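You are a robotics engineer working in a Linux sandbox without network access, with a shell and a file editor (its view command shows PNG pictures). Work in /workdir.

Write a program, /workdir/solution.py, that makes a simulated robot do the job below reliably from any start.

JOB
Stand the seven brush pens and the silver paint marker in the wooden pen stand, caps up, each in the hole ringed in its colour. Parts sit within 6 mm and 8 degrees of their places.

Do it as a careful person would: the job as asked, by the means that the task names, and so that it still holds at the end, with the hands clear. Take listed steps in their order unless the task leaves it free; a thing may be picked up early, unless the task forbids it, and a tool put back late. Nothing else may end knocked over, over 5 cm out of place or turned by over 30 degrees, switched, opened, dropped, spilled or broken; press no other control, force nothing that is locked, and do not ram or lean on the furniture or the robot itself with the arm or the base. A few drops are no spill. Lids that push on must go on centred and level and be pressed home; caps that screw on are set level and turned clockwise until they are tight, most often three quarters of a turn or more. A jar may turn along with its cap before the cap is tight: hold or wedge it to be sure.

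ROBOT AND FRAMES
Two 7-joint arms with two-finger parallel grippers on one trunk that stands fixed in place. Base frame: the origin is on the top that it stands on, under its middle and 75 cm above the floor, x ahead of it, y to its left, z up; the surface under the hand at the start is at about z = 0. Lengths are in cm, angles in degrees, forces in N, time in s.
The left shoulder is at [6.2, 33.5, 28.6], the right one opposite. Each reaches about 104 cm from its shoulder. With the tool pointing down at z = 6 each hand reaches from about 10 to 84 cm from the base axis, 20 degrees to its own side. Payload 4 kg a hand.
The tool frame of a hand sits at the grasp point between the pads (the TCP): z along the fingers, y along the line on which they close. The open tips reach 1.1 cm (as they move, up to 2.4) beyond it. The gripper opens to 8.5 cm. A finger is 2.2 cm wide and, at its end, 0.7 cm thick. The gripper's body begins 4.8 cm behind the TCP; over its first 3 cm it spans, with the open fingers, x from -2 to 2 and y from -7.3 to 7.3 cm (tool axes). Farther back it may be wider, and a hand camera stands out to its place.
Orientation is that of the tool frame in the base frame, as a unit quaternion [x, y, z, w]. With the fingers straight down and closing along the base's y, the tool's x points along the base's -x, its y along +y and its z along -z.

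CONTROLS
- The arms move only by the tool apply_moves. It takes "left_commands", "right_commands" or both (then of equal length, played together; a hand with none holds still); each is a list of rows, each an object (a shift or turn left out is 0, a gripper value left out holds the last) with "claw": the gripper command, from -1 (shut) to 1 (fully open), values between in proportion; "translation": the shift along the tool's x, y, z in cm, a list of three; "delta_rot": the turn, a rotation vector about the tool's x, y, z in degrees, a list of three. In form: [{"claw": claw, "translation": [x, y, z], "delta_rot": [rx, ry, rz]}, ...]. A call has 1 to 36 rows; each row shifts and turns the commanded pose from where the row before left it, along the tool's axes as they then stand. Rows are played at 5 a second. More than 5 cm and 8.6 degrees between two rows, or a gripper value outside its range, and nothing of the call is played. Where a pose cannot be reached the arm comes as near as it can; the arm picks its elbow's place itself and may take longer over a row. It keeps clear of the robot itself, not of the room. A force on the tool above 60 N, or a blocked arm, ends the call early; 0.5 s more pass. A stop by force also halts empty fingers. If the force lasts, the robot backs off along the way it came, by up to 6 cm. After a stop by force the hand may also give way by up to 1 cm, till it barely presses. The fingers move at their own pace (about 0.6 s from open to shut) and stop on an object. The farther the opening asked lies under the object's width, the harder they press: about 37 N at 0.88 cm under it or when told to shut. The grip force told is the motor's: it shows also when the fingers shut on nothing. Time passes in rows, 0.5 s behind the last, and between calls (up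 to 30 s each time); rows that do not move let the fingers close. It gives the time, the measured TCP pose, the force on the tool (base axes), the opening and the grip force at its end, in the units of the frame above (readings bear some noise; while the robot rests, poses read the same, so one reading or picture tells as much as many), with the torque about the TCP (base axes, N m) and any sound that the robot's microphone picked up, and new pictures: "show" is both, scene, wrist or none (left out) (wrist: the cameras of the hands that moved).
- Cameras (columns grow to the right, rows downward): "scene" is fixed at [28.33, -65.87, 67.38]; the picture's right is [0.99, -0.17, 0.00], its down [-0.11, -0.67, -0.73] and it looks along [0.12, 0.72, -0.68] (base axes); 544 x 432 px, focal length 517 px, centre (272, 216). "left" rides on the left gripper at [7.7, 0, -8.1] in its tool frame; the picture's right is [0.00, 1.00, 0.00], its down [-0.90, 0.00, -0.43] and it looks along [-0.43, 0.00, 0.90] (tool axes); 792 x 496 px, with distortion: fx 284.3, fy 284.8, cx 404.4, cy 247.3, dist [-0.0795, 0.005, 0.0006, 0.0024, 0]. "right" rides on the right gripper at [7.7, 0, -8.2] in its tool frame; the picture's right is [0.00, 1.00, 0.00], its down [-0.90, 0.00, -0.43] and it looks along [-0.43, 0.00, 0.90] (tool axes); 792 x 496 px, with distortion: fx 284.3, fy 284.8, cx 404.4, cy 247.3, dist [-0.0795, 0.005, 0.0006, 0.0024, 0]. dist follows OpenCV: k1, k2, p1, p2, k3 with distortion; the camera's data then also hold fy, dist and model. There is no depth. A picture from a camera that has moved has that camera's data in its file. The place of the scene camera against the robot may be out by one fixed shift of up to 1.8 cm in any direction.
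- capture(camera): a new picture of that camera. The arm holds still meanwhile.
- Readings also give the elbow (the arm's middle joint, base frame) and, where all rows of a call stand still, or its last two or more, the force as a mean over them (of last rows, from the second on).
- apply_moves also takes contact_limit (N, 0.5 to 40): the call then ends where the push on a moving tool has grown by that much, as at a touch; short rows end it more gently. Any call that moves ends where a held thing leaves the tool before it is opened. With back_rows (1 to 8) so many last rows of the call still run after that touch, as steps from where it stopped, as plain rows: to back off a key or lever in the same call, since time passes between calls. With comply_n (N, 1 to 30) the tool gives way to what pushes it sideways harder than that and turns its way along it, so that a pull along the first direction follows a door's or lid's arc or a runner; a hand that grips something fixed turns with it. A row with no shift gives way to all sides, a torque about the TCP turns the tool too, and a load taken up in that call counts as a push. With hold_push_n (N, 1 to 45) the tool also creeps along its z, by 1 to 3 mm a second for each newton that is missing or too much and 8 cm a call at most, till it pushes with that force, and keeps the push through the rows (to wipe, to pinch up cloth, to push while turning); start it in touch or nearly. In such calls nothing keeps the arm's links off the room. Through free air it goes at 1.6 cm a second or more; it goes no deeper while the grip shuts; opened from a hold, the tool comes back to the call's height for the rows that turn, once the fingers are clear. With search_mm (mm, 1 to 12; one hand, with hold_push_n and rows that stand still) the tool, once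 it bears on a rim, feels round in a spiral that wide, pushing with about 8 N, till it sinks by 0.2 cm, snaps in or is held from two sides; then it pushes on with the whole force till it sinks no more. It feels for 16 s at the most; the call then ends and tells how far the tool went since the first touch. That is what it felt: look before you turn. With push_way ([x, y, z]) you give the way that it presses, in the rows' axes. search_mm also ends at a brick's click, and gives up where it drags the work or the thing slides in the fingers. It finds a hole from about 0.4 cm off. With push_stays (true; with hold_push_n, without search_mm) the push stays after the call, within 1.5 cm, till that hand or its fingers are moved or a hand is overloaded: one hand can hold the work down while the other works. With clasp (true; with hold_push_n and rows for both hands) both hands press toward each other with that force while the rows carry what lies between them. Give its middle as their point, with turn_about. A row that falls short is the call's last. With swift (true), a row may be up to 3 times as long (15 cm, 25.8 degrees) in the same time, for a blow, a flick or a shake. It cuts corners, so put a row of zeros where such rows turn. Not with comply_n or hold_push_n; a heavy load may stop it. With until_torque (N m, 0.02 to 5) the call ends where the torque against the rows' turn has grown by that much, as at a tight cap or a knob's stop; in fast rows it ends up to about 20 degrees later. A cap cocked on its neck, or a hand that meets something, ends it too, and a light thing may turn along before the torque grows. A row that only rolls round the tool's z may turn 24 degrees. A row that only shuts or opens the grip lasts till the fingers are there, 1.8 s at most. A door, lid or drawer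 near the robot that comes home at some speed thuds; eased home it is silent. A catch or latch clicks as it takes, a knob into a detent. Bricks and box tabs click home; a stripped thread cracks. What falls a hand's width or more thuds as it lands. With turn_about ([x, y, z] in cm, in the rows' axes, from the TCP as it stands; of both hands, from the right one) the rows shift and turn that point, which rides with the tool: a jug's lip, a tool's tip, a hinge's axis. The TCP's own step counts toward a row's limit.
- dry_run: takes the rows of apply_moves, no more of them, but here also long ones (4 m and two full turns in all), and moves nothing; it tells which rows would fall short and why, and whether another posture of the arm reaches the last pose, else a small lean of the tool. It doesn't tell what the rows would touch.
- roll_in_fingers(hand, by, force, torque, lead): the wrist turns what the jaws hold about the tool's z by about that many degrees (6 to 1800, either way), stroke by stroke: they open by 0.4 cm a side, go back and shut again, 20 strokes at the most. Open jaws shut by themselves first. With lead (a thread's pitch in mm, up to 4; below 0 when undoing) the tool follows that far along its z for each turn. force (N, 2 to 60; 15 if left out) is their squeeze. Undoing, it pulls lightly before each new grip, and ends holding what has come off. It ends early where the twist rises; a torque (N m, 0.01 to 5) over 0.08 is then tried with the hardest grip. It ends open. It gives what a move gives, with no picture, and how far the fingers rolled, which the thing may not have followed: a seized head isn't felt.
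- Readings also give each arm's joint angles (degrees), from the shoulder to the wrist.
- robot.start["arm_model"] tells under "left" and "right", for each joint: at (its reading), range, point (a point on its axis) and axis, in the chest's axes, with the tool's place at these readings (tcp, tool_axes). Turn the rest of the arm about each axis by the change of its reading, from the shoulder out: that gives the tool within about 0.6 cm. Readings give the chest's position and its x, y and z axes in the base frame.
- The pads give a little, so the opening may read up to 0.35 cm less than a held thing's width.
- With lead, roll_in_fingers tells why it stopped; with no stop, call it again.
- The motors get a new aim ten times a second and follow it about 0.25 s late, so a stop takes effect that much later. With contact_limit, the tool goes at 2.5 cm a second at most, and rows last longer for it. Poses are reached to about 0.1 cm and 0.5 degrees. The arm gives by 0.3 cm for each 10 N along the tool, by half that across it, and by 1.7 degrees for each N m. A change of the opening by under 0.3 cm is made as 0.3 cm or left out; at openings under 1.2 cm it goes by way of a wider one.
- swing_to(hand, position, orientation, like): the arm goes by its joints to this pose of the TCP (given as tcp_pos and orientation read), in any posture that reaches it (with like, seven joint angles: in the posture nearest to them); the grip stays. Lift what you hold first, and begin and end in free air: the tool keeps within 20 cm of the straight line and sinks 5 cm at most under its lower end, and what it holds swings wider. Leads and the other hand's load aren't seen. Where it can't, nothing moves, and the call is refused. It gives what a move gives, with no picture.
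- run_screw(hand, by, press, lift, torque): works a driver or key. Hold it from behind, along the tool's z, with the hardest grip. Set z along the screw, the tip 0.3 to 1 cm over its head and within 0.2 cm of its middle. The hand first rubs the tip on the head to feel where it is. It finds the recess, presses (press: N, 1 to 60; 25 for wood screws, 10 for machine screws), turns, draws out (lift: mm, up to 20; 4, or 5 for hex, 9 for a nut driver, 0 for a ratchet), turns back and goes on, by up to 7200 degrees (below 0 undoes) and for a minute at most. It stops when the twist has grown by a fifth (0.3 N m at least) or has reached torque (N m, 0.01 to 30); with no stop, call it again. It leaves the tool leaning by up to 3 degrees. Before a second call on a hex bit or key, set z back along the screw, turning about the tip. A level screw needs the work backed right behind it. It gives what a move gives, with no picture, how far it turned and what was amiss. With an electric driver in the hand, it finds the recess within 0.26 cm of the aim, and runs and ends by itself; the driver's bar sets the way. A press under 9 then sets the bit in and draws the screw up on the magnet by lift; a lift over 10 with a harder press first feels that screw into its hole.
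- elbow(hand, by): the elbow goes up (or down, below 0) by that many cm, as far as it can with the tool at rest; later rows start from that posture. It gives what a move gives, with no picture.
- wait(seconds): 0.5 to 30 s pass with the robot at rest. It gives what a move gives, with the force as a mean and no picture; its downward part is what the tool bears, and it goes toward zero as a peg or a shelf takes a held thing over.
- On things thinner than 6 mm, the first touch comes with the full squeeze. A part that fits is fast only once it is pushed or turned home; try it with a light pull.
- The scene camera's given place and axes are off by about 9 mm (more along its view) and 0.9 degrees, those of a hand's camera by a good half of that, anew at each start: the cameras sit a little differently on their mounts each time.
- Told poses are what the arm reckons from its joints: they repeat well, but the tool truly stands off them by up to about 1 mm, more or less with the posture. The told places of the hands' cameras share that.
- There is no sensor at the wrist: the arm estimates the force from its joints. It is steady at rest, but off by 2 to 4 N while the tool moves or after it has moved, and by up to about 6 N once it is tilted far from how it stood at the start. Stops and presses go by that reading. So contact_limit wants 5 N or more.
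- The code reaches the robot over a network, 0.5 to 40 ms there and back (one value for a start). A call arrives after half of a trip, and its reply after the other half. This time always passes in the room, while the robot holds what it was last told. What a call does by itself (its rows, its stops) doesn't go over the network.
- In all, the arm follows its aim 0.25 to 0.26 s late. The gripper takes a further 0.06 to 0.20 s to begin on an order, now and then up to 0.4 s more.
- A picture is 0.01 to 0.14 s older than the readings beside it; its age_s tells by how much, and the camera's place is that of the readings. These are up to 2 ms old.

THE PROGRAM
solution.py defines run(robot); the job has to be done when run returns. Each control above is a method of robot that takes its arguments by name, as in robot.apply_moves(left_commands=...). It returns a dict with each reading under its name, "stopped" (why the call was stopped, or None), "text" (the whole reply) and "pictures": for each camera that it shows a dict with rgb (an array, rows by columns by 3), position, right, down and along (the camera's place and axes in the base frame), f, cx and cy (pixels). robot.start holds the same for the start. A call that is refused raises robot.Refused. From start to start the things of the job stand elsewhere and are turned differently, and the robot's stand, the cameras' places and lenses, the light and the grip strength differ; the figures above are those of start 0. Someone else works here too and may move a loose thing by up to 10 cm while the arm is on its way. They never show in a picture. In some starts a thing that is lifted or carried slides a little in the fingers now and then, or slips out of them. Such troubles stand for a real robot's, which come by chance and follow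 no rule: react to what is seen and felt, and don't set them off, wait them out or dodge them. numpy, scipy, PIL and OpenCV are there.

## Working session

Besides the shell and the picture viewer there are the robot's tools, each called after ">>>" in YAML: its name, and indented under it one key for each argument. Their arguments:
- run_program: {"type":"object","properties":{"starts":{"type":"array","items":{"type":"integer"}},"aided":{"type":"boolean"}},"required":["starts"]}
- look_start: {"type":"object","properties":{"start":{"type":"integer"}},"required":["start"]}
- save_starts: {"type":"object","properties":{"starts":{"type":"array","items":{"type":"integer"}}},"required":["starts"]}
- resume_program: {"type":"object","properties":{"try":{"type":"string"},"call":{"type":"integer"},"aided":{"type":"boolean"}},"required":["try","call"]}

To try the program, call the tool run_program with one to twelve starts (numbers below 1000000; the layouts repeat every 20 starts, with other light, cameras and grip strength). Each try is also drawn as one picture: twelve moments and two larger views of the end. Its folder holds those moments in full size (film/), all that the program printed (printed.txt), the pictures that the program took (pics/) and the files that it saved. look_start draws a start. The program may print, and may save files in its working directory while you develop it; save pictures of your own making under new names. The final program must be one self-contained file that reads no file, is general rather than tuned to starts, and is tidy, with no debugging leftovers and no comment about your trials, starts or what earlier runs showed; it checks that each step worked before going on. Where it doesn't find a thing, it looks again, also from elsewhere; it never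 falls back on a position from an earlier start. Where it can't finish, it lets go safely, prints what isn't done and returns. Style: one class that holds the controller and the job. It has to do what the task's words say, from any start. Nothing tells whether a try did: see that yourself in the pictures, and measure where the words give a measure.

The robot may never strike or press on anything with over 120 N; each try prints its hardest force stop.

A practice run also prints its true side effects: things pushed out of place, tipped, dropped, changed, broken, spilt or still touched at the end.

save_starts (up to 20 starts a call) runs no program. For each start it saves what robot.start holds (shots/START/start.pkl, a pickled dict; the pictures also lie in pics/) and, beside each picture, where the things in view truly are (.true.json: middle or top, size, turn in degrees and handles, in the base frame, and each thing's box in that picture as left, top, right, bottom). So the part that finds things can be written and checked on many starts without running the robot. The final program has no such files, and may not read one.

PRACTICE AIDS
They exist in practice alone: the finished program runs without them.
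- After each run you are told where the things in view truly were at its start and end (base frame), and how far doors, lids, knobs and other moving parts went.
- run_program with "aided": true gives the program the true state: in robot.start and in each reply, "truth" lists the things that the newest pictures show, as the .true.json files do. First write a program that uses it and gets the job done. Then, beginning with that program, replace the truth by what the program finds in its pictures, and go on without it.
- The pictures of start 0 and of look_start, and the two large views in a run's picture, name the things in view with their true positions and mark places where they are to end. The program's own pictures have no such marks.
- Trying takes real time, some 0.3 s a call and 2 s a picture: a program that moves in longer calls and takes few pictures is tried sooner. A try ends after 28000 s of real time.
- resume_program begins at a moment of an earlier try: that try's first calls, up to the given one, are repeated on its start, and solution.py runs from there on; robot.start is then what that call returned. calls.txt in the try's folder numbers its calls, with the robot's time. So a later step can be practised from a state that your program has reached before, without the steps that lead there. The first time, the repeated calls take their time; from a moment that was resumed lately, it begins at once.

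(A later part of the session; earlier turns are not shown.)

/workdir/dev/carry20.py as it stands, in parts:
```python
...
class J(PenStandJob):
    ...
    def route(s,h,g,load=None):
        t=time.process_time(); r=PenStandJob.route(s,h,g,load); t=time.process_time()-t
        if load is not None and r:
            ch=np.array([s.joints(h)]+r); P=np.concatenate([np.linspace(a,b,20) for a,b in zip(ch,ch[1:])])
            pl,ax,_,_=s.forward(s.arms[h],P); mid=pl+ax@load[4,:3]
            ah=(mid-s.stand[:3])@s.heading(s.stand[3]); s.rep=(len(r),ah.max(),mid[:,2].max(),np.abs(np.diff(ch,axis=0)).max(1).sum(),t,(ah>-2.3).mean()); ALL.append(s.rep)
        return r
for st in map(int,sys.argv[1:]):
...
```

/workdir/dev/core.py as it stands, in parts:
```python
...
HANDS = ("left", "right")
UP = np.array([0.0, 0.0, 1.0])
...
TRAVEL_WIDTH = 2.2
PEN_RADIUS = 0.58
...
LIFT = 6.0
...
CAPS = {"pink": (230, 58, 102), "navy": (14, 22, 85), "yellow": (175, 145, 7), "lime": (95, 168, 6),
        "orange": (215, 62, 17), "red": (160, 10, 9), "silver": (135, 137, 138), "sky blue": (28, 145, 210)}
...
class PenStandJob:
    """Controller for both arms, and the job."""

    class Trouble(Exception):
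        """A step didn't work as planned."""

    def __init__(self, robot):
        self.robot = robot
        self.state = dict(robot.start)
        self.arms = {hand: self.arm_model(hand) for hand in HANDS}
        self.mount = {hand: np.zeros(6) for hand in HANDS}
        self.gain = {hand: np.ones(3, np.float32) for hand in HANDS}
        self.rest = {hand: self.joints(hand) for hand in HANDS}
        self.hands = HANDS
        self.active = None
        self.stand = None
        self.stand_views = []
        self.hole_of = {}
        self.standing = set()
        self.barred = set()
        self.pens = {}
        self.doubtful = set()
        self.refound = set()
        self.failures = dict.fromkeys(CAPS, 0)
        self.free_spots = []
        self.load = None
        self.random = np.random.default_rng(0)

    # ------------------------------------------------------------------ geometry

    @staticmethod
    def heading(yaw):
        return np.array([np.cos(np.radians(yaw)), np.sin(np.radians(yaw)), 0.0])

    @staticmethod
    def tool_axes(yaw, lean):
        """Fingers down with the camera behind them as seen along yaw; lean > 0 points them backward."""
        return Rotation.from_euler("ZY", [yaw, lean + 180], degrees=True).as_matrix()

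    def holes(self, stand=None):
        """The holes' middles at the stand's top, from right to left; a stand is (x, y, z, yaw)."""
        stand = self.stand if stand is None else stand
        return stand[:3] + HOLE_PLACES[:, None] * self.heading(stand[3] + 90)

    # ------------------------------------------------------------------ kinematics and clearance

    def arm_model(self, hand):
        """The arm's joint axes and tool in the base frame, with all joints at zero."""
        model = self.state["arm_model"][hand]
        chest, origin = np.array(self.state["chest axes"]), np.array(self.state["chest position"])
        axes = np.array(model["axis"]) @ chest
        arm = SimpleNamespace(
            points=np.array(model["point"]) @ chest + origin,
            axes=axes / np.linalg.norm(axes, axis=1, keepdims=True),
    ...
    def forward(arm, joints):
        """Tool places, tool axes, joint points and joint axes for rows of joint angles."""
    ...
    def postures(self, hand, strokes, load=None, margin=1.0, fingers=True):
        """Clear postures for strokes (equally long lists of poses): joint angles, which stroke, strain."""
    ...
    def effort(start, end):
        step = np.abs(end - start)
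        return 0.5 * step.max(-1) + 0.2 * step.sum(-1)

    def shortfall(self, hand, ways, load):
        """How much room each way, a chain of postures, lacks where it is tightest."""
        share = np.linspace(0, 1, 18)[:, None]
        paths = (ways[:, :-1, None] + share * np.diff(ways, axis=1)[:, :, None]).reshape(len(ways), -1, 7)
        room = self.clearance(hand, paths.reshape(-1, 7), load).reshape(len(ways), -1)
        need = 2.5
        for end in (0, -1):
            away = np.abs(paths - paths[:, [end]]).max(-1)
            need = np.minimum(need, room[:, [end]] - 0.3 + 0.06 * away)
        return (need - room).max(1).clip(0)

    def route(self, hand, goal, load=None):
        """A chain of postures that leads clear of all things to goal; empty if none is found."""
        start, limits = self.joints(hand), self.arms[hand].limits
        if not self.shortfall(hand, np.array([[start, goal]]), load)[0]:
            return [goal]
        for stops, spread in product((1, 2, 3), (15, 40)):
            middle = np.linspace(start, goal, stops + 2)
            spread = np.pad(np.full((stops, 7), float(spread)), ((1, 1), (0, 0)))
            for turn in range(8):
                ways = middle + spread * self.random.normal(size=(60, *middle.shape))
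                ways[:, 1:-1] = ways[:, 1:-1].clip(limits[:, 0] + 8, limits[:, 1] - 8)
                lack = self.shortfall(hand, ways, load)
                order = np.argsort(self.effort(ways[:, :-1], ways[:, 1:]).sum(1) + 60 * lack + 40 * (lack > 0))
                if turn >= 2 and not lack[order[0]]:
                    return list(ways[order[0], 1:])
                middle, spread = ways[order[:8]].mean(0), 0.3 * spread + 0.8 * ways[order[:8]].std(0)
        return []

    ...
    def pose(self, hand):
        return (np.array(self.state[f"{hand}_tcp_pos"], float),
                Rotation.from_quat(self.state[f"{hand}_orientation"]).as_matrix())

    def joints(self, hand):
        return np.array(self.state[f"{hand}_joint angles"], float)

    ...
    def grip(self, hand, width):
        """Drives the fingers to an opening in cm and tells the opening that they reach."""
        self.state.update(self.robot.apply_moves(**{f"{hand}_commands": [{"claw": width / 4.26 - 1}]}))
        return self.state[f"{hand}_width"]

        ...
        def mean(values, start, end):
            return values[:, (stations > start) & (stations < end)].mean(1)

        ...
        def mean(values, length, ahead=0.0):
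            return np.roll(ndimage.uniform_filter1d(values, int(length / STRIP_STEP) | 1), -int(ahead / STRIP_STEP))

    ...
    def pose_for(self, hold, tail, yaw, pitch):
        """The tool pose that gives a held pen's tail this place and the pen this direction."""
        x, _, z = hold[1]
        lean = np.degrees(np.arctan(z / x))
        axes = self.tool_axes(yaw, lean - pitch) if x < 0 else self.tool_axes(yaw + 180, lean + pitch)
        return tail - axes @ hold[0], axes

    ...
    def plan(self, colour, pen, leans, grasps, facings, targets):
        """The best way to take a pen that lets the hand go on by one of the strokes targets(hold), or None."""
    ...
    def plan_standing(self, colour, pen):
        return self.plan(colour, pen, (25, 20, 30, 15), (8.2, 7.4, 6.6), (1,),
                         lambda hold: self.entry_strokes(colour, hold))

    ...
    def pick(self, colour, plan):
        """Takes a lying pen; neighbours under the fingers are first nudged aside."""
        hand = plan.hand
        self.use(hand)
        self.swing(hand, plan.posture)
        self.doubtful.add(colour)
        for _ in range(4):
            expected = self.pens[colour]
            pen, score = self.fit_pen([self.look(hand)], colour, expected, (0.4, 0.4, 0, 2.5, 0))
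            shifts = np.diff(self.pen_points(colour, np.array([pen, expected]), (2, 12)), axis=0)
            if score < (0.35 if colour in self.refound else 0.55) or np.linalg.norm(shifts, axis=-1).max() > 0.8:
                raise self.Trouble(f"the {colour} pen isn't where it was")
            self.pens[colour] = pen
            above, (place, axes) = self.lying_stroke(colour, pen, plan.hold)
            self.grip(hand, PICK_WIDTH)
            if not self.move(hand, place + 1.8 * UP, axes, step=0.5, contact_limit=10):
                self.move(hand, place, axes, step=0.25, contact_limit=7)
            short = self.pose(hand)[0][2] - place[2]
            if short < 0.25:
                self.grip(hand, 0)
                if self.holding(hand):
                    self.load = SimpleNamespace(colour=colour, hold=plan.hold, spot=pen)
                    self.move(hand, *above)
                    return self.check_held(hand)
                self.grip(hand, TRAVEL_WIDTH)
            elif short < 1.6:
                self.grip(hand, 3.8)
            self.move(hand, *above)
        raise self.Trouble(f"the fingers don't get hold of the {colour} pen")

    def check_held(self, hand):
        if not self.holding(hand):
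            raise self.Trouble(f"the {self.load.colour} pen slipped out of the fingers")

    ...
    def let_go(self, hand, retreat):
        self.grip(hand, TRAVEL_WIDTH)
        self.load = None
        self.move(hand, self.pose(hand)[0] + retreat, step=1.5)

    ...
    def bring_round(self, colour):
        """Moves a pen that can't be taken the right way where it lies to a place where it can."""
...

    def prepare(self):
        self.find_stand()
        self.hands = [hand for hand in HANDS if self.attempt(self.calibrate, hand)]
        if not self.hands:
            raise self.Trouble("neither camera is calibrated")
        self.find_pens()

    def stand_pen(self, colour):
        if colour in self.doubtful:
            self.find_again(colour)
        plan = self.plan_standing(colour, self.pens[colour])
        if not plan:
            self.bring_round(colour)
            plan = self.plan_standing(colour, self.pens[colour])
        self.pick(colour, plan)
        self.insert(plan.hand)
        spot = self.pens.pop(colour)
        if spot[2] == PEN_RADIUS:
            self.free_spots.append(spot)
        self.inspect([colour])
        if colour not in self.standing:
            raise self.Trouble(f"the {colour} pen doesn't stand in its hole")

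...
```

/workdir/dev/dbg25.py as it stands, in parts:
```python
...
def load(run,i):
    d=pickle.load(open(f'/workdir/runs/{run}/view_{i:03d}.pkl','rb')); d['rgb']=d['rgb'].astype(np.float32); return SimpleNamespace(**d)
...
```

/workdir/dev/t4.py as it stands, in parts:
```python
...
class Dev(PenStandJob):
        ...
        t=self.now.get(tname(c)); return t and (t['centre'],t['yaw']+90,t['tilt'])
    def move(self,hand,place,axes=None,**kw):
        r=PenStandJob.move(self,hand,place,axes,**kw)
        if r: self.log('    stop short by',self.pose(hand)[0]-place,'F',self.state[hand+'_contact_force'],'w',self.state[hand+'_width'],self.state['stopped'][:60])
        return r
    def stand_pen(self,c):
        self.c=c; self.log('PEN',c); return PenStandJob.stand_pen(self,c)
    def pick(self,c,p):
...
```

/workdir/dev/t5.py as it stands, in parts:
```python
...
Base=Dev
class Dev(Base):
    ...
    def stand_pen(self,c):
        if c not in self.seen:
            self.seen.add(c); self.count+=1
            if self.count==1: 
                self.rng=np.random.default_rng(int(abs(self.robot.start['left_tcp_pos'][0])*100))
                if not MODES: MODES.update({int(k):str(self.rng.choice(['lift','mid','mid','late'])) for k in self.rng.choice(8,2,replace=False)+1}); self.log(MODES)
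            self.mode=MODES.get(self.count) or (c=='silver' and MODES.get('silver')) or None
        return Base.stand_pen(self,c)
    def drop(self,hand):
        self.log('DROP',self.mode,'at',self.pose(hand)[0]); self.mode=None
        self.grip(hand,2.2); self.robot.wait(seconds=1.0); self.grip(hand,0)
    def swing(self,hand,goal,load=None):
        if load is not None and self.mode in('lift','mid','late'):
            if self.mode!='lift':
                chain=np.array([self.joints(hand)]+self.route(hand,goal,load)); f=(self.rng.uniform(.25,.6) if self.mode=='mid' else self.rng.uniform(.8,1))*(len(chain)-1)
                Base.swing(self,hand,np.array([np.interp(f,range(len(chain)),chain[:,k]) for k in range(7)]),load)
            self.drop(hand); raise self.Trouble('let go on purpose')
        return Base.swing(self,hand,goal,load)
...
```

View /workdir/pics/s434.png

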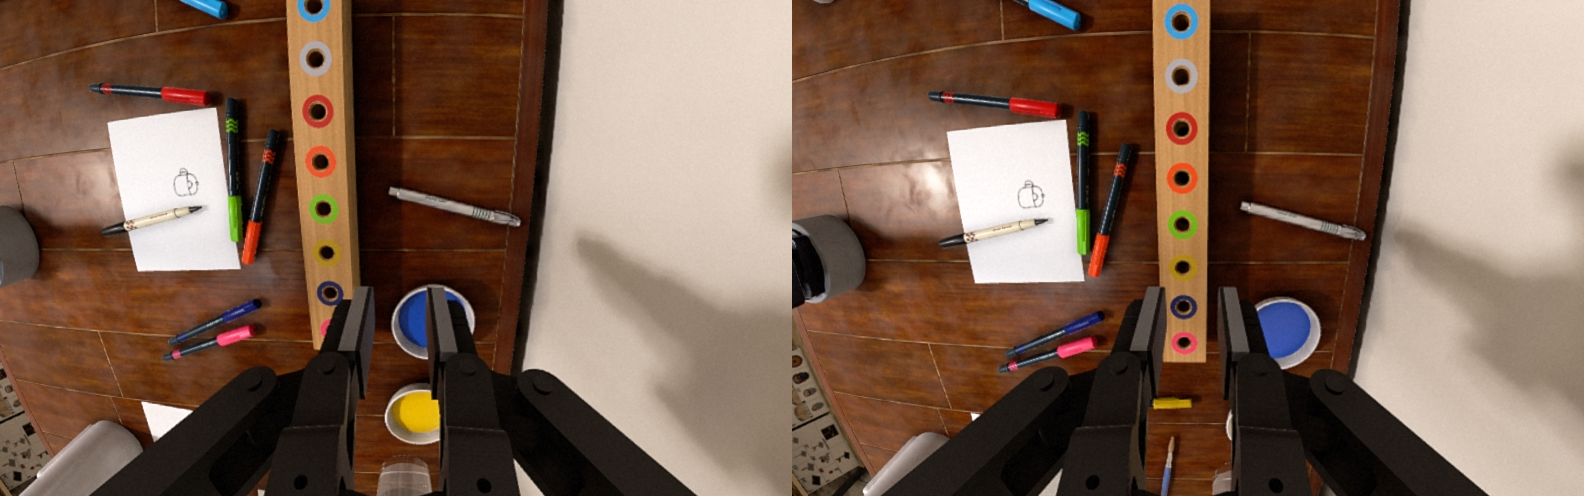

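```bash
cd /workdir/dev; cp core.py core_v5.py; python3 - <<'E'
s=open('core.py').read()
def rep(a,b):
    global s
    assert s.count(a)==1,(s.count(a),a)
    s=s.replace(a,b)
rep('''    def shortfall(self, hand, ways, load):
        """How much room each way, a chain of postures, lacks where it is tightest."""
        share = np.linspace(0, 1, 18)[:, None]
        paths = (ways[:, :-1, None] + share * np.diff(ways, axis=1)[:, :, None]).reshape(len(ways), -1, 7)
        room''','''    @staticmethod
    def paths(ways):
        """The postures along ways, which are chains of postures."""
        share = np.linspace(0, 1, 18)[:, None]
        return (ways[:, :-1, None] + share * np.diff(ways, axis=1)[:, :, None]).reshape(len(ways), -1, 7)

    def exposure(self, hand, ways):
        """A cost for carrying a pen high, or over the stand, from where it could fall out of reach."""
        places = self.forward(self.arms[hand], self.paths(ways).reshape(-1, 7))[0].reshape(len(ways), -1, 3)
        ahead = (places - self.stand[:3]) @ self.heading(self.stand[3])
        return (15 * (ahead + 5).clip(0) + 4 * (places[..., 2] - 15).clip(0)).mean(1)

    def shortfall(self, hand, ways, load):
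        """How much room each way lacks where it is tightest."""
        paths = self.paths(ways)
        room''')
rep('''                order = np.argsort(self.effort(ways[:, :-1], ways[:, 1:]).sum(1) + 60 * lack + 40 * (lack > 0))
                if turn >= 2 and not lack[order[0]]:
''','''                cost = self.effort(ways[:, :-1], ways[:, 1:]).sum(1) + 60 * lack + 40 * (lack > 0)
                order = np.argsort(cost if load is None else cost + self.exposure(hand, ways))
                if turn >= (2 if load is None else 5) and not lack[order[0]]:
''')
rep('''        spot = self.pens.pop(colour)
        if spot[2] == PEN_RADIUS:
            self.free_spots.append(spot)
''','''        del self.pens[colour]
''')
rep('''                    self.load = SimpleNamespace(colour=colour, hold=plan.hold, spot=pen)
''','''                    self.load = SimpleNamespace(colour=colour, hold=plan.hold, spot=pen)
                    if colour not in self.refound or not self.free_spots:
                        self.free_spots.append(pen * (1, 1, 0, 1, 0) + (0, 0, PEN_RADIUS, 0, 0))
''')
open('core.py','w').write(s)
E
export OMP_NUM_THREADS=1 OPENBLAS_NUM_THREADS=1; time (python3 carry20.py 0 1 3 4 14 > /tmp/a & python3 carry20.py 5 6 11 13 15 >/tmp/b; wait); cat /tmp/a /tmp/b
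```

```text
0 pin:l n2 a-3 z14 j93 | sil:r n2 a-4 z14 j94 | sky:r n2 a-4 z14 j75 | nav:l n2 a-3 z14 j94 | lim:l n2 a-4 z14 j173 | ora:l n2 a-4 z14 j158 | yel:l n2 a-4 z14 j62 | red:l n2 a-3 z14 j99
1 sky:r n2 a-2 z17 j117 | nav:l n2 a-3 z14 j80 | sil:r n2 a-4 z14 j92 | pin:l n2 a-3 z14 j86 | lim:r n2 a-3 z14 j129 | ora:r n2 a-4 z14 j99 | yel:l n2 a-3 z14 j83 | red:l n2 a-3 z14 j105
3 sil:r n2 a-4 z14 j97 | sky:r n2 a-3 z14 j118 | pin:l n2 a-3 z14 j92 | lim:r n2 a-4 z14 j67 | ora:r n2 a-4 z14 j87 | yel:l n2 a-3 z14 j95 | nav:r n2 a-3 z14 j111 | red:r n2 a-4 z14 j82
4 sil:r n2 a-3 z14 j88 | yel:r n2 a-3 z14 j143 | sky:r n2 a-4 z14 j69 | lim:r n2 a-2 z17 j105 | ora:l n2 a-4 z14 j166 | red:l n2 a-3 z14 j91 | nav:l n2 a-4 z14 j77 | pin:l n2 a-4 z16 j84
14 sil:r n2 a-4 z14 j94 | lim:r n2 a-4 z14 j62 | ora:l n2 a-3 z14 j153 | sky:r n2 a-3 z14 j101 | yel:l n2 a-3 z14 j97 | red:l n2 a-3 z14 j119 | nav:l n2 a-4 z14 j68 | pin:l n2 a-4 z14 j63
[[  2.    -3.87  14.47  63.44   0.77   0.  ]
 [  2.    -3.85  14.47  82.81   0.87   0.  ]
 [  2.    -3.47  14.48  93.88   0.94   0.  ]
 [  2.    -3.46  14.48 106.86   1.05   0.  ]
 [  2.    -2.62  16.07 158.76   1.1    0.  ]
 [  2.    -2.38  17.16 173.1    1.15   0.  ]] [ 2.   -3.51 14.64 99.24  0.95  0.  ]
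5 sky:r n2 a0 z15 j122 | pin:l n2 a-3 z14 j89 | sil:r n2 a-4 z14 j103 | nav:l n2 a-3 z14 j88 | lim:r n2 a-3 z14 j124 | ora:r n2 a-4 z16 j62 | yel:l n2 a-3 z14 j99 | red:l n2 a-3 z14 j115
6 nav:l n2 a-3 z14 j115 | lim:l n2 a-3 z14 j172 | ora:l n2 a-4 z14 j168 | yel:l n2 a-4 z14 j87 | red:r n2 a-3 z14 j110 | sky:r n2 a-4 z14 j70 | sil:r n2 a-3 z14 j73 | pin:l n2 a-4 z15 j110
11 ora:l n2 a-3 z14 j154 | sky:r n3 a-4 z38 j197 | sil:r n2 a-4 z16 j106 | nav:l n2 a-3 z14 j100 | lim:r n2 a-4 z14 j60 | yel:l n2 a-3 z14 j100 | red:r n2 a-3 z14 j82 | pin:l n2 a-3 z14 j92
13 sky:NONE | sil:r n2 a-3 z14 j94 | lim:r n2 a-4 z14 j64 | ora:r n2 a-4 z17 j68 | yel:r n2 a-3 z14 j104 | red:r n2 a-4 z14 j80 | nav:r n2 a-3 z14 j116 | pin:r n2 a-3 z14 j116
15 sil:r n2 a-4 z14 j94 | sky:r n2 a-4 z17 j88 | nav:l n2 a-4 z14 j97 | lim:r n2 a-4 z14 j62 | ora:r n2 a-4 z14 j66 | yel:l n2 a-3 z14 j95 | red:l n2 a-3 z14 j118 | pin:l n2 a-4 z14 j64
[[  2.    -3.98  14.47  62.19   0.77   0.  ]
 [  2.    -3.86  14.48  81.08   0.85   0.  ]
 [  2.    -3.47  14.48  96.53   0.96   0.  ]
 [  2.    -3.46  14.49 115.41   1.02   0.  ]
 [  2.    -3.07  17.19 168.27   1.1    0.  ]
 [  3.     0.17  38.06 197.32   5.57   0.25]] [  2.03  -3.5   15.36 100.63   1.05   0.01]
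real	1m18.617s
user	2m28.063s
sys	0m5.876s
```

```bash
cd /workdir/dev; python3 - <<'E'
s=open('core.py').read()
def rep(a,b):
    global s
    assert s.count(a)==1,(s.count(a),a)
    s=s.replace(a,b)
rep('''                    if colour not in self.refound or not self.free_spots:
                        self.free_spots.append(pen * (1, 1, 0, 1, 0) + (0, 0, PEN_RADIUS, 0, 0))
''','''                    if pen[2] < PEN_RADIUS + 0.1:
                        self.free_spots.append(pen)
''')
rep("+ 60 * lack + 40 * (lack > 0)","+ 60 * lack + 70 * (lack > 0)")
open('core.py','w').write(s)
E
export OMP_NUM_THREADS=1 OPENBLAS_NUM_THREADS=1; sed -i 's/        return r$/        if not r or t>3: print("   slow",h,load is not None,len(r),round(t))\n        return r/' carry20.py; time (python3 carry20.py 11 1 2 7 8 9 10 11 > /tmp/a & python3 carry20.py 5 12 16 17 18 19 11 >/tmp/b; wait); cat /tmp/a /tmp/b
```

```text
   slow right True 3 4
11 ora:l n2 a-3 z14 j154 | sky:r n3 a9 z41 j119 | sil:r n2 a-4 z30 j116 | nav:l n2 a-3 z14 j98 | lim:r n2 a-4 z14 j63 | yel:l n2 a-3 z14 j100 | red:r n2 a-3 z14 j82 | pin:l n2 a-3 z14 j92
1 sky:r n2 a-2 z15 j121 | nav:l n2 a-3 z14 j80 | sil:r n2 a-4 z14 j92 | pin:l n2 a-3 z14 j86 | lim:r n2 a-3 z14 j129 | ora:r n2 a-4 z14 j99 | yel:l n2 a-3 z14 j83 | red:l n2 a-3 z14 j105
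2 sky:r n2 a-4 z14 j106 | nav:l n2 a-4 z14 j97 | sil:r n2 a-3 z14 j105 | lim:r n2 a-4 z14 j109 | ora:r n2 a-4 z14 j100 | red:r n2 a-4 z14 j94 | pin:l n2 a-4 z14 j101 | yel:l n2 a-3 z14 j96
7 pin:l n2 a-3 z14 j88 | sil:r n2 a-3 z14 j89 | sky:r n2 a-4 z14 j95 | nav:l n2 a-4 z14 j94 | lim:r n2 a-3 z14 j129 | ora:r n2 a-4 z15 j99 | yel:l n2 a-3 z14 j84 | red:l n2 a-3 z14 j98
8 sil:r n2 a-4 z14 j91 | nav:l n2 a-4 z14 j94 | pin:l n2 a-4 z14 j98 | sky:r n2 a-3 z14 j105 | yel:l n2 a-3 z14 j86 | red:r n2 a-3 z14 j87 | lim:r n2 a-4 z14 j67 | ora:r n2 a-4 z14 j101
9 sil:r n2 a-4 z14 j96 | sky:r n2 a-4 z14 j89 | nav:l n2 a-4 z14 j94 | lim:l n2 a-4 z14 j175 | ora:l n2 a-4 z14 j162 | yel:l n2 a-4 z14 j79 | pin:l n2 a-4 z14 j86 | red:r n2 a-3 z14 j100
10 nav:l n2 a-3 z14 j86 | ora:r n2 a-3 z14 j129 | lim:r n2 a-4 z17 j61 | pin:l n2 a-3 z14 j86 | yel:l n2 a-3 z14 j88 | red:l n2 a-3 z14 j105 | sil:r n2 a-4 z14 j79 | sky:r n2 a-4 z14 j88
   slow right True 3 4
11 ora:l n2 a-3 z14 j154 | sky:r n3 a9 z41 j119 | sil:r n2 a-4 z30 j116 | nav:l n2 a-3 z14 j98 | lim:r n2 a-4 z14 j63 | yel:l n2 a-3 z14 j100 | red:r n2 a-3 z14 j82 | pin:l n2 a-3 z14 j92
[[  2.    -3.99  14.47  68.55   0.77   0.  ]
 [  2.    -3.86  14.48  86.48   0.84   0.  ]
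 [  2.    -3.47  14.48  95.78   0.94   0.  ]
 [  2.    -3.46  14.48 104.98   1.03   0.  ]
 [  2.    -3.18  28.32 150.15   1.83   0.  ]
 [  3.     8.66  41.45 174.82   3.72   0.72]] [ 2.03 -3.24 15.88 99.33  1.04  0.02]
5 sky:r n2 a-1 z15 j119 | pin:l n2 a-3 z14 j89 | sil:r n2 a-4 z14 j103 | nav:l n2 a-3 z14 j88 | lim:r n2 a-3 z14 j124 | ora:r n2 a-4 z16 j62 | yel:l n2 a-3 z14 j99 | red:l n2 a-3 z14 j115
12 nav:l n2 a-4 z14 j94 | sky:r n2 a-4 z14 j79 | lim:r n2 a-3 z17 j112 | ora:l n2 a-4 z14 j161 | yel:l n2 a-4 z14 j78 | pin:l n2 a-4 z14 j84 | sil:l n2 a-3 z14 j115 | red:l n2 a-3 z14 j97
16 pin:l n2 a-2 z14 j117 | sil:r n2 a-4 z14 j99 | nav:l n2 a-4 z14 j94 | sky:r n2 a-4 z14 j64 | lim:r n2 a-3 z14 j112 | ora:l n2 a-4 z14 j160 | yel:l n2 a-4 z15 j77 | red:l n2 a-3 z14 j99
17 sky:r n2 a-2 z21 j94 | pin:l n2 a-4 z14 j94 | sil:l n2 a-3 z14 j125 | nav:l n2 a-4 z14 j87 | lim:r n2 a-3 z14 j72 | ora:l n2 a-3 z14 j161 | yel:l n2 a-4 z14 j99 | red:l n2 a-3 z14 j110
18 nav:l n2 a-3 z15 j86 | sil:r n2 a-3 z14 j86 | yel:l n2 a-3 z14 j90 | sky:r n2 a-3 z19 j117 | pin:l n2 a-3 z14 j86 | red:r n2 a-3 z14 j91 | lim:r n2 a-4 z14 j89 | ora:r n2 a-4 z14 j87
19 sil:r n2 a-3 z14 j90 | sky:r n2 a-4 z14 j76 | lim:r n2 a-3 z14 j113 | ora:r n2 a-4 z14 j100 | yel:r n2 a-3 z14 j115 | red:r n2 a-4 z14 j98 | nav:l n2 a-4 z14 j93 | pin:l n2 a-4 z14 j77
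   slow right True 3 4
11 ora:l n2 a-3 z14 j154 | sky:r n3 a9 z41 j119 | sil:r n2 a-4 z30 j116 | nav:l n2 a-3 z14 j98 | lim:r n2 a-4 z14 j63 | yel:l n2 a-3 z14 j100 | red:r n2 a-3 z14 j82 | pin:l n2 a-3 z14 j92
[[  2.    -3.99  14.47  70.17   0.77   0.  ]
 [  2.    -3.85  14.47  86.72   0.83   0.  ]
 [  2.    -3.47  14.48  95.46   0.93   0.  ]
 [  2.    -3.46  14.49 113.54   1.03   0.  ]
 [  2.    -2.24  19.6  155.47   1.11   0.04]
 [  3.     8.66  41.45 160.98   3.53   0.72]] [  2.02  -3.31  15.54 100.05   0.99   0.02]
real	2m6.431s
user	3m46.131s
sys	0m8.977s
```

```bash
cd /workdir/dev; python3 - <<'E'
s=open('core.py').read()
def rep(a,b):
    global s
    assert s.count(a)==1,(s.count(a),a)
    s=s.replace(a,b)
rep('''    """Controller for both arms, and the job."""

    class Trouble(Exception):
        """A step didn't work as planned."""
''','''    """Controller for both arms, and the job. A step that doesn't work raises RuntimeError."""
''')
s=s.replace("self.Trouble","RuntimeError")
rep('''        plan = self.plan_standing(colour, self.pens[colour])
        if not plan:
            self.bring_round(colour)
            plan = self.plan_standing(colour, self.pens[colour])
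        self.pick(colour, plan)
''','''        plan = self.plan_standing(colour, self.pens[colour])
        if not plan:
            self.bring_round(colour)
            plan = self.plan_standing(colour, self.pens[colour])
        if not plan:
            raise RuntimeError(f"the {colour} pen can't be taken the right way round")
        self.pick(colour, plan)
''')
rep('''        self.load = None
        self.random = np.random.default_rng(0)
''','''        self.load = None
        self.random = np.random.default_rng(0)
''')
old=s[s.index("        self.robot = robot\n"):s.index("        self.random = np.random.default_rng(0)\n")]
rep(old,'''        self.robot = robot
        self.state = dict(robot.start)
        self.arms = {hand: self.arm_model(hand) for hand in HANDS}
        self.mount = {hand: np.zeros(6) for hand in HANDS}  # how far each camera sits off its told pose
        self.gain = {hand: np.ones(3, np.float32) for hand in HANDS}  # each camera's colour balance
        self.rest = {hand: self.joints(hand) for hand in HANDS}  # each arm's posture while the other works
        self.hands = HANDS  # those with a usable camera
        self.active = None  # the hand that is out
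        self.load = None  # the pen in that hand
        self.stand = None
        self.stand_views = []
        self.hole_of = {}
        self.pens = {}  # poses of the lying pens, by colour
        self.doubtful = set()  # pens to look for before they are taken
        self.refound = set()  # pens that had to be looked for
        self.barred = set()  # pens that may be in their holes, and so in the arms' way
        self.standing = set()  # pens that were seen to stand in their holes
        self.free_spots = []
        self.failures = dict.fromkeys(CAPS, 0)
''')
rep('''    def prepare(self):
''','''    def prepare(self):
        """Finds the stand, calibrates the cameras on it and finds the pens."""
''')
rep('''    def stand_pen(self, colour):
''','''    def stand_pen(self, colour):
        """Takes one pen from the desk to its hole and checks that it stands there."""
''')
open('core.py','w').write(s)
E
sed -i 's/self.Trouble/RuntimeError/' t5.py
awk 'length>120{print FILENAME": "FNR}' core.py; python3 -m pyflakes core.py 2>&1 | head; python3 -m pycodestyle --max-line-length=120 core.py 2>&1 | head; grep -n "Trouble\|^class\|    class " core.py; python3 - <<'E'
import ast,re
s=open('/workdir/dev/core.py').read(); t=ast.parse(s)
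names=[n.name for n in ast.walk(t) if isinstance(n,ast.FunctionDef)]+[x.id for n in t.body if isinstance(n,ast.Assign) for x in n.targets]
print([n for n in names if len(re.findall(r'\b'+n+r'\b',s))<2])
E
sed -n '/# -* handling/,$p' core.py
```

```text
python3.13: No module named pyflakes
python3.13: No module named pycodestyle
64:class PenStandJob:
1022:            print(f"Trouble: {trouble}.")
['__init__']
    # ------------------------------------------------------------------ handling

    def holding(self, hand):
        return 0.8 < self.state[f"{hand}_width"] < 1.5

    def pick(self, colour, plan):
        """Takes a lying pen; neighbours under the fingers are first nudged aside."""
        hand = plan.hand
        self.use(hand)
        self.swing(hand, plan.posture)
        self.doubtful.add(colour)
        for _ in range(4):
            expected = self.pens[colour]
            pen, score = self.fit_pen([self.look(hand)], colour, expected, (0.4, 0.4, 0, 2.5, 0))
            shifts = np.diff(self.pen_points(colour, np.array([pen, expected]), (2, 12)), axis=0)
            if score < (0.35 if colour in self.refound else 0.55) or np.linalg.norm(shifts, axis=-1).max() > 0.8:
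                raise RuntimeError(f"the {colour} pen isn't where it was")
            self.pens[colour] = pen
            above, (place, axes) = self.lying_stroke(colour, pen, plan.hold)
            self.grip(hand, PICK_WIDTH)
            if not self.move(hand, place + 1.8 * UP, axes, step=0.5, contact_limit=10):
                self.move(hand, place, axes, step=0.25, contact_limit=7)
            short = self.pose(hand)[0][2] - place[2]
            if short < 0.25:
                self.grip(hand, 0)
                if self.holding(hand):
                    self.load = SimpleNamespace(colour=colour, hold=plan.hold, spot=pen)
                    if pen[2] < PEN_RADIUS + 0.1:
                        self.free_spots.append(pen)
                    self.move(hand, *above)
                    return self.check_held(hand)
                self.grip(hand, TRAVEL_WIDTH)
            elif short < 1.6:
                self.grip(hand, 3.8)
            self.move(hand, *above)
        raise RuntimeError(f"the fingers don't get hold of the {colour} pen")

    def check_held(self, hand):
        if not self.holding(hand):
            raise RuntimeError(f"the {self.load.colour} pen slipped out of the fingers")

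    def carry(self, hand, strokes, costs=0):
        """Takes the held pen to the beginning of the handiest of some strokes; tells which."""
        joints, which, strain = self.postures(hand, strokes, None, 0.3, False)
        if not len(joints):
            raise RuntimeError(f"the {hand} arm can't bring the {self.load.colour} pen there")
        best = np.argmin(strain + self.effort(self.joints(hand), joints[:, 0]) + np.resize(costs, len(strokes))[which])
        tail, way = self.load.hold
        self.swing(hand, joints[best, 0], np.array([(*(tail + along * way), 0.9) for along in np.arange(0.6, 14, 1.6)]))
        self.check_held(hand)
        return which[best]

    def insert(self, hand):
        """Lowers the held pen to the bottom of its hole and lets go of it there."""
        load, taken = self.load, self.load.hold
        hole = self.holes()[self.hole_of[load.colour]]
        yaw = self.stand[3] + ENTRY_YAWS[self.carry(hand, self.entry_strokes(load.colour, load.hold),
                                                    0.3 * np.abs(ENTRY_YAWS))]

        def go(tail, **options):
            stopped = self.move(hand, *self.pose_for(load.hold, tail, yaw, 90), **options)
            self.check_held(hand)
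            return stopped

        def depth():
            place, axes = self.pose(hand)
            return STAND_TOP - (place + axes @ load.hold[0])[2]

        go(hole + HOVER * UP, step=1.0)
        for ahead, left in PECKS:
            hold, sureness = self.gauge(self.look(hand), load.colour, taken)
            sure = sureness > (0.6 if load.colour == "silver" else 0.35)
            if not sure and self.failures[load.colour] < TRIES / 2:
                raise RuntimeError(f"the {load.colour} pen doesn't sit in the fingers as it should")
            load.hold = hold if sure else taken
            aim = hole + ahead * self.heading(yaw) + left * self.heading(yaw + 90)
            go(aim + 0.7 * UP, step=0.4, contact_limit=10)
            go(aim - (STAND_TOP + 0.3) * UP, step=0.2, contact_limit=7)
            if 0.6 < depth() < 3.0:
                self.state.update(self.robot.apply_moves(
                    **{f"{hand}_commands": [{}] * 5}, hold_push_n=6, search_mm=3,
                    push_way=(self.pose(hand)[1].T @ -UP).tolist()))
                self.check_held(hand)
            if 1.3 < depth() < STAND_TOP - 0.1:
                self.let_go(hand, 3.5 * (UP - self.heading(yaw)))
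                self.barred.add(load.colour)
                return
            self.move(hand, self.pose(hand)[0] + (HOVER + depth()) * UP, step=1.0)
            self.check_held(hand)
        raise RuntimeError(f"the {load.colour} pen doesn't go into its hole")

    def let_go(self, hand, retreat):
        self.grip(hand, TRAVEL_WIDTH)
        self.load = None
        self.move(hand, self.pose(hand)[0] + retreat, step=1.5)

    def lay_down(self, hand, spots):
        """Lays the held pen on the desk, at the handiest of some spots."""
        load = self.load
        strokes = [self.lying_stroke(load.colour, spot, load.hold) for spot in spots]
        which = self.carry(hand, strokes)
        self.move(hand, *strokes[which][1], step=0.3, contact_limit=7)
        self.pens[load.colour] = spots[which]
        self.let_go(hand, LIFT * UP)

    def spots_for(self, colour):
        """Places that other pens were taken from, and that are still free."""
        return [spot for spot in self.free_spots if self.gap(colour, spot, np.arange(0, 14.5, 0.5)) > 2.8]

    def bring_round(self, colour):
        """Moves a pen that can't be taken the right way where it lies to a place where it can."""
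        spots = [spot for spot in self.spots_for(colour) if self.plan_standing(colour, spot)]
        plan = spots and self.plan(colour, self.pens[colour], (0, -20, 20, -40, 40), (7, 5.5, 8.4, 3, 11), (1, -1),
                                   lambda hold: [self.lying_stroke(colour, spot, hold) for spot in spots])
        if not plan:
            raise RuntimeError(f"the {colour} pen is out of reach")
        self.pick(colour, plan)
        self.lay_down(plan.hand, spots)
        self.doubtful.discard(colour)

    def recover(self):
        """After trouble: lays down what is held, or looks whether what was lost has landed in its hole."""
        hand, load = self.active, self.load
        if load and self.holding(hand):
            spot = np.array([*load.spot[:2], PEN_RADIUS, load.spot[3], 0])
            if self.attempt(self.lay_down, hand, self.spots_for(load.colour) + [spot]):
                return
            if self.holding(hand):
                self.move(hand, self.pose(hand)[0] * (1, 1, 0), step=0.5, contact_limit=7)
                self.let_go(hand, LIFT * UP)
        self.load = None
        self.grip(hand, TRAVEL_WIDTH)
        if load:
            self.pens.pop(load.colour, None)
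            self.barred.add(load.colour)
        self.inspect(self.barred - self.standing)

    # ------------------------------------------------------------------ the job

    def attempt(self, step, *arguments):
        """Makes a step and tells whether it worked."""
        try:
            step(*arguments)
        except (RuntimeError, self.robot.Refused) as trouble:
            print(f"Trouble: {trouble}.")
            return False
        return True

    def prepare(self):
        """Finds the stand, calibrates the cameras on it and finds the pens."""
        self.find_stand()
        self.hands = [hand for hand in HANDS if self.attempt(self.calibrate, hand)]
        if not self.hands:
            raise RuntimeError("neither camera is calibrated")
        self.find_pens()

    def stand_pen(self, colour):
        """Takes one pen from the desk to its hole and checks that it stands there."""
        if colour in self.doubtful:
            self.find_again(colour)
        plan = self.plan_standing(colour, self.pens[colour])
        if not plan:
            self.bring_round(colour)
            plan = self.plan_standing(colour, self.pens[colour])
        if not plan:
            raise RuntimeError(f"the {colour} pen can't be taken the right way round")
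        self.pick(colour, plan)
        self.insert(plan.hand)
        del self.pens[colour]
        self.inspect([colour])
        if colour not in self.standing:
            raise RuntimeError(f"the {colour} pen doesn't stand in its hole")

    def stand_pens(self):
        """Stands the pens one by one, coming back to those that gave trouble, and checks them all at the end."""
        while True:
            if len(self.standing) == len(CAPS):
                self.inspect(CAPS)
            open_ones = [colour for colour in CAPS if colour not in self.standing and self.failures[colour] < TRIES]
            if not open_ones:
                return
            colour = min(open_ones, key=lambda colour: 6 * self.failures[colour] ** 2
                         + (self.urgency(colour) if colour in self.pens else 0))
            if not self.attempt(self.stand_pen, colour):
                self.failures[colour] += 1
                self.attempt(self.recover)

    def withdraw(self):
        """Takes the hand in use well clear, if it can with its camera on the stand."""
        poses = [self.aimed_pose(self.stand[:3], 40, self.stand[3] + yaw, lean)
                 for yaw in (-40, -20, 0, 20, 40) for lean in (-25, -10)]
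        if not (self.reaches(self.active, poses) and self.attempt(self.swing_to_any, self.active, poses)):
            self.park(self.active)

    def run(self):
        if self.attempt(self.prepare):
            self.attempt(self.stand_pens)
            self.attempt(self.withdraw)
        missing = ", ".join(colour for colour in CAPS if colour not in self.standing)
        print(f"Not done, not in the stand: {missing}." if missing else "All eight pens stand in their holes.")


def run(robot):
    PenStandJob(robot).run()
```

```bash
cd /workdir/dev; python3 - <<'E'
s=open('core.py').read()
def rep(a,b):
    global s
    assert s.count(a)==1,(s.count(a),a)
    s=s.replace(a,b)
rep('''            stopped = self.move(hand, *self.pose_for(load.hold, tail, yaw, 90), **options)
            self.check_held(hand)
            return stopped
''','''            self.move(hand, *self.pose_for(load.hold, tail, yaw, 90), **options)
            self.check_held(hand)
''')
rep('''                self.let_go(hand, LIFT * UP)
        self.load = None
        self.grip(hand, TRAVEL_WIDTH)
        if load:
            self.pens.pop(load.colour, None)
            self.barred.add(load.colour)
''','''        if load:
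            self.let_go(hand, -3 * self.pose(hand)[1][:, 2])
            self.pens.pop(load.colour, None)
            self.barred.add(load.colour)
        else:
            self.grip(hand, TRAVEL_WIDTH)
''')
rep('"""Places that other pens were taken from, and that are still free."""','"""Places that pens were taken from, and that are still free."""')
open('core.py','w').write(s)
t=open('t5.py').read()
t=t.replace("['lift','mid','mid','late']","['hole','hover','mid','late']")
t+='''
    def move(self,hand,place,axes=None,**kw):
        if self.mode=='hole' and self.load and kw.get('step')==0.2:
            Base.move(self,hand,place+3*UP,axes,**kw); self.drop(hand); return True
        return Base.move(self,hand,place,axes,**kw)
'''
open('t5.py','w').write(t)
E
cd ..; cat dev/core.py dev/t4.py > solution.py; echo "MODES={}" >> solution.py; cat dev/t5.py >> solution.py; python3 -c "import solution"
```

```text
(no output)
```

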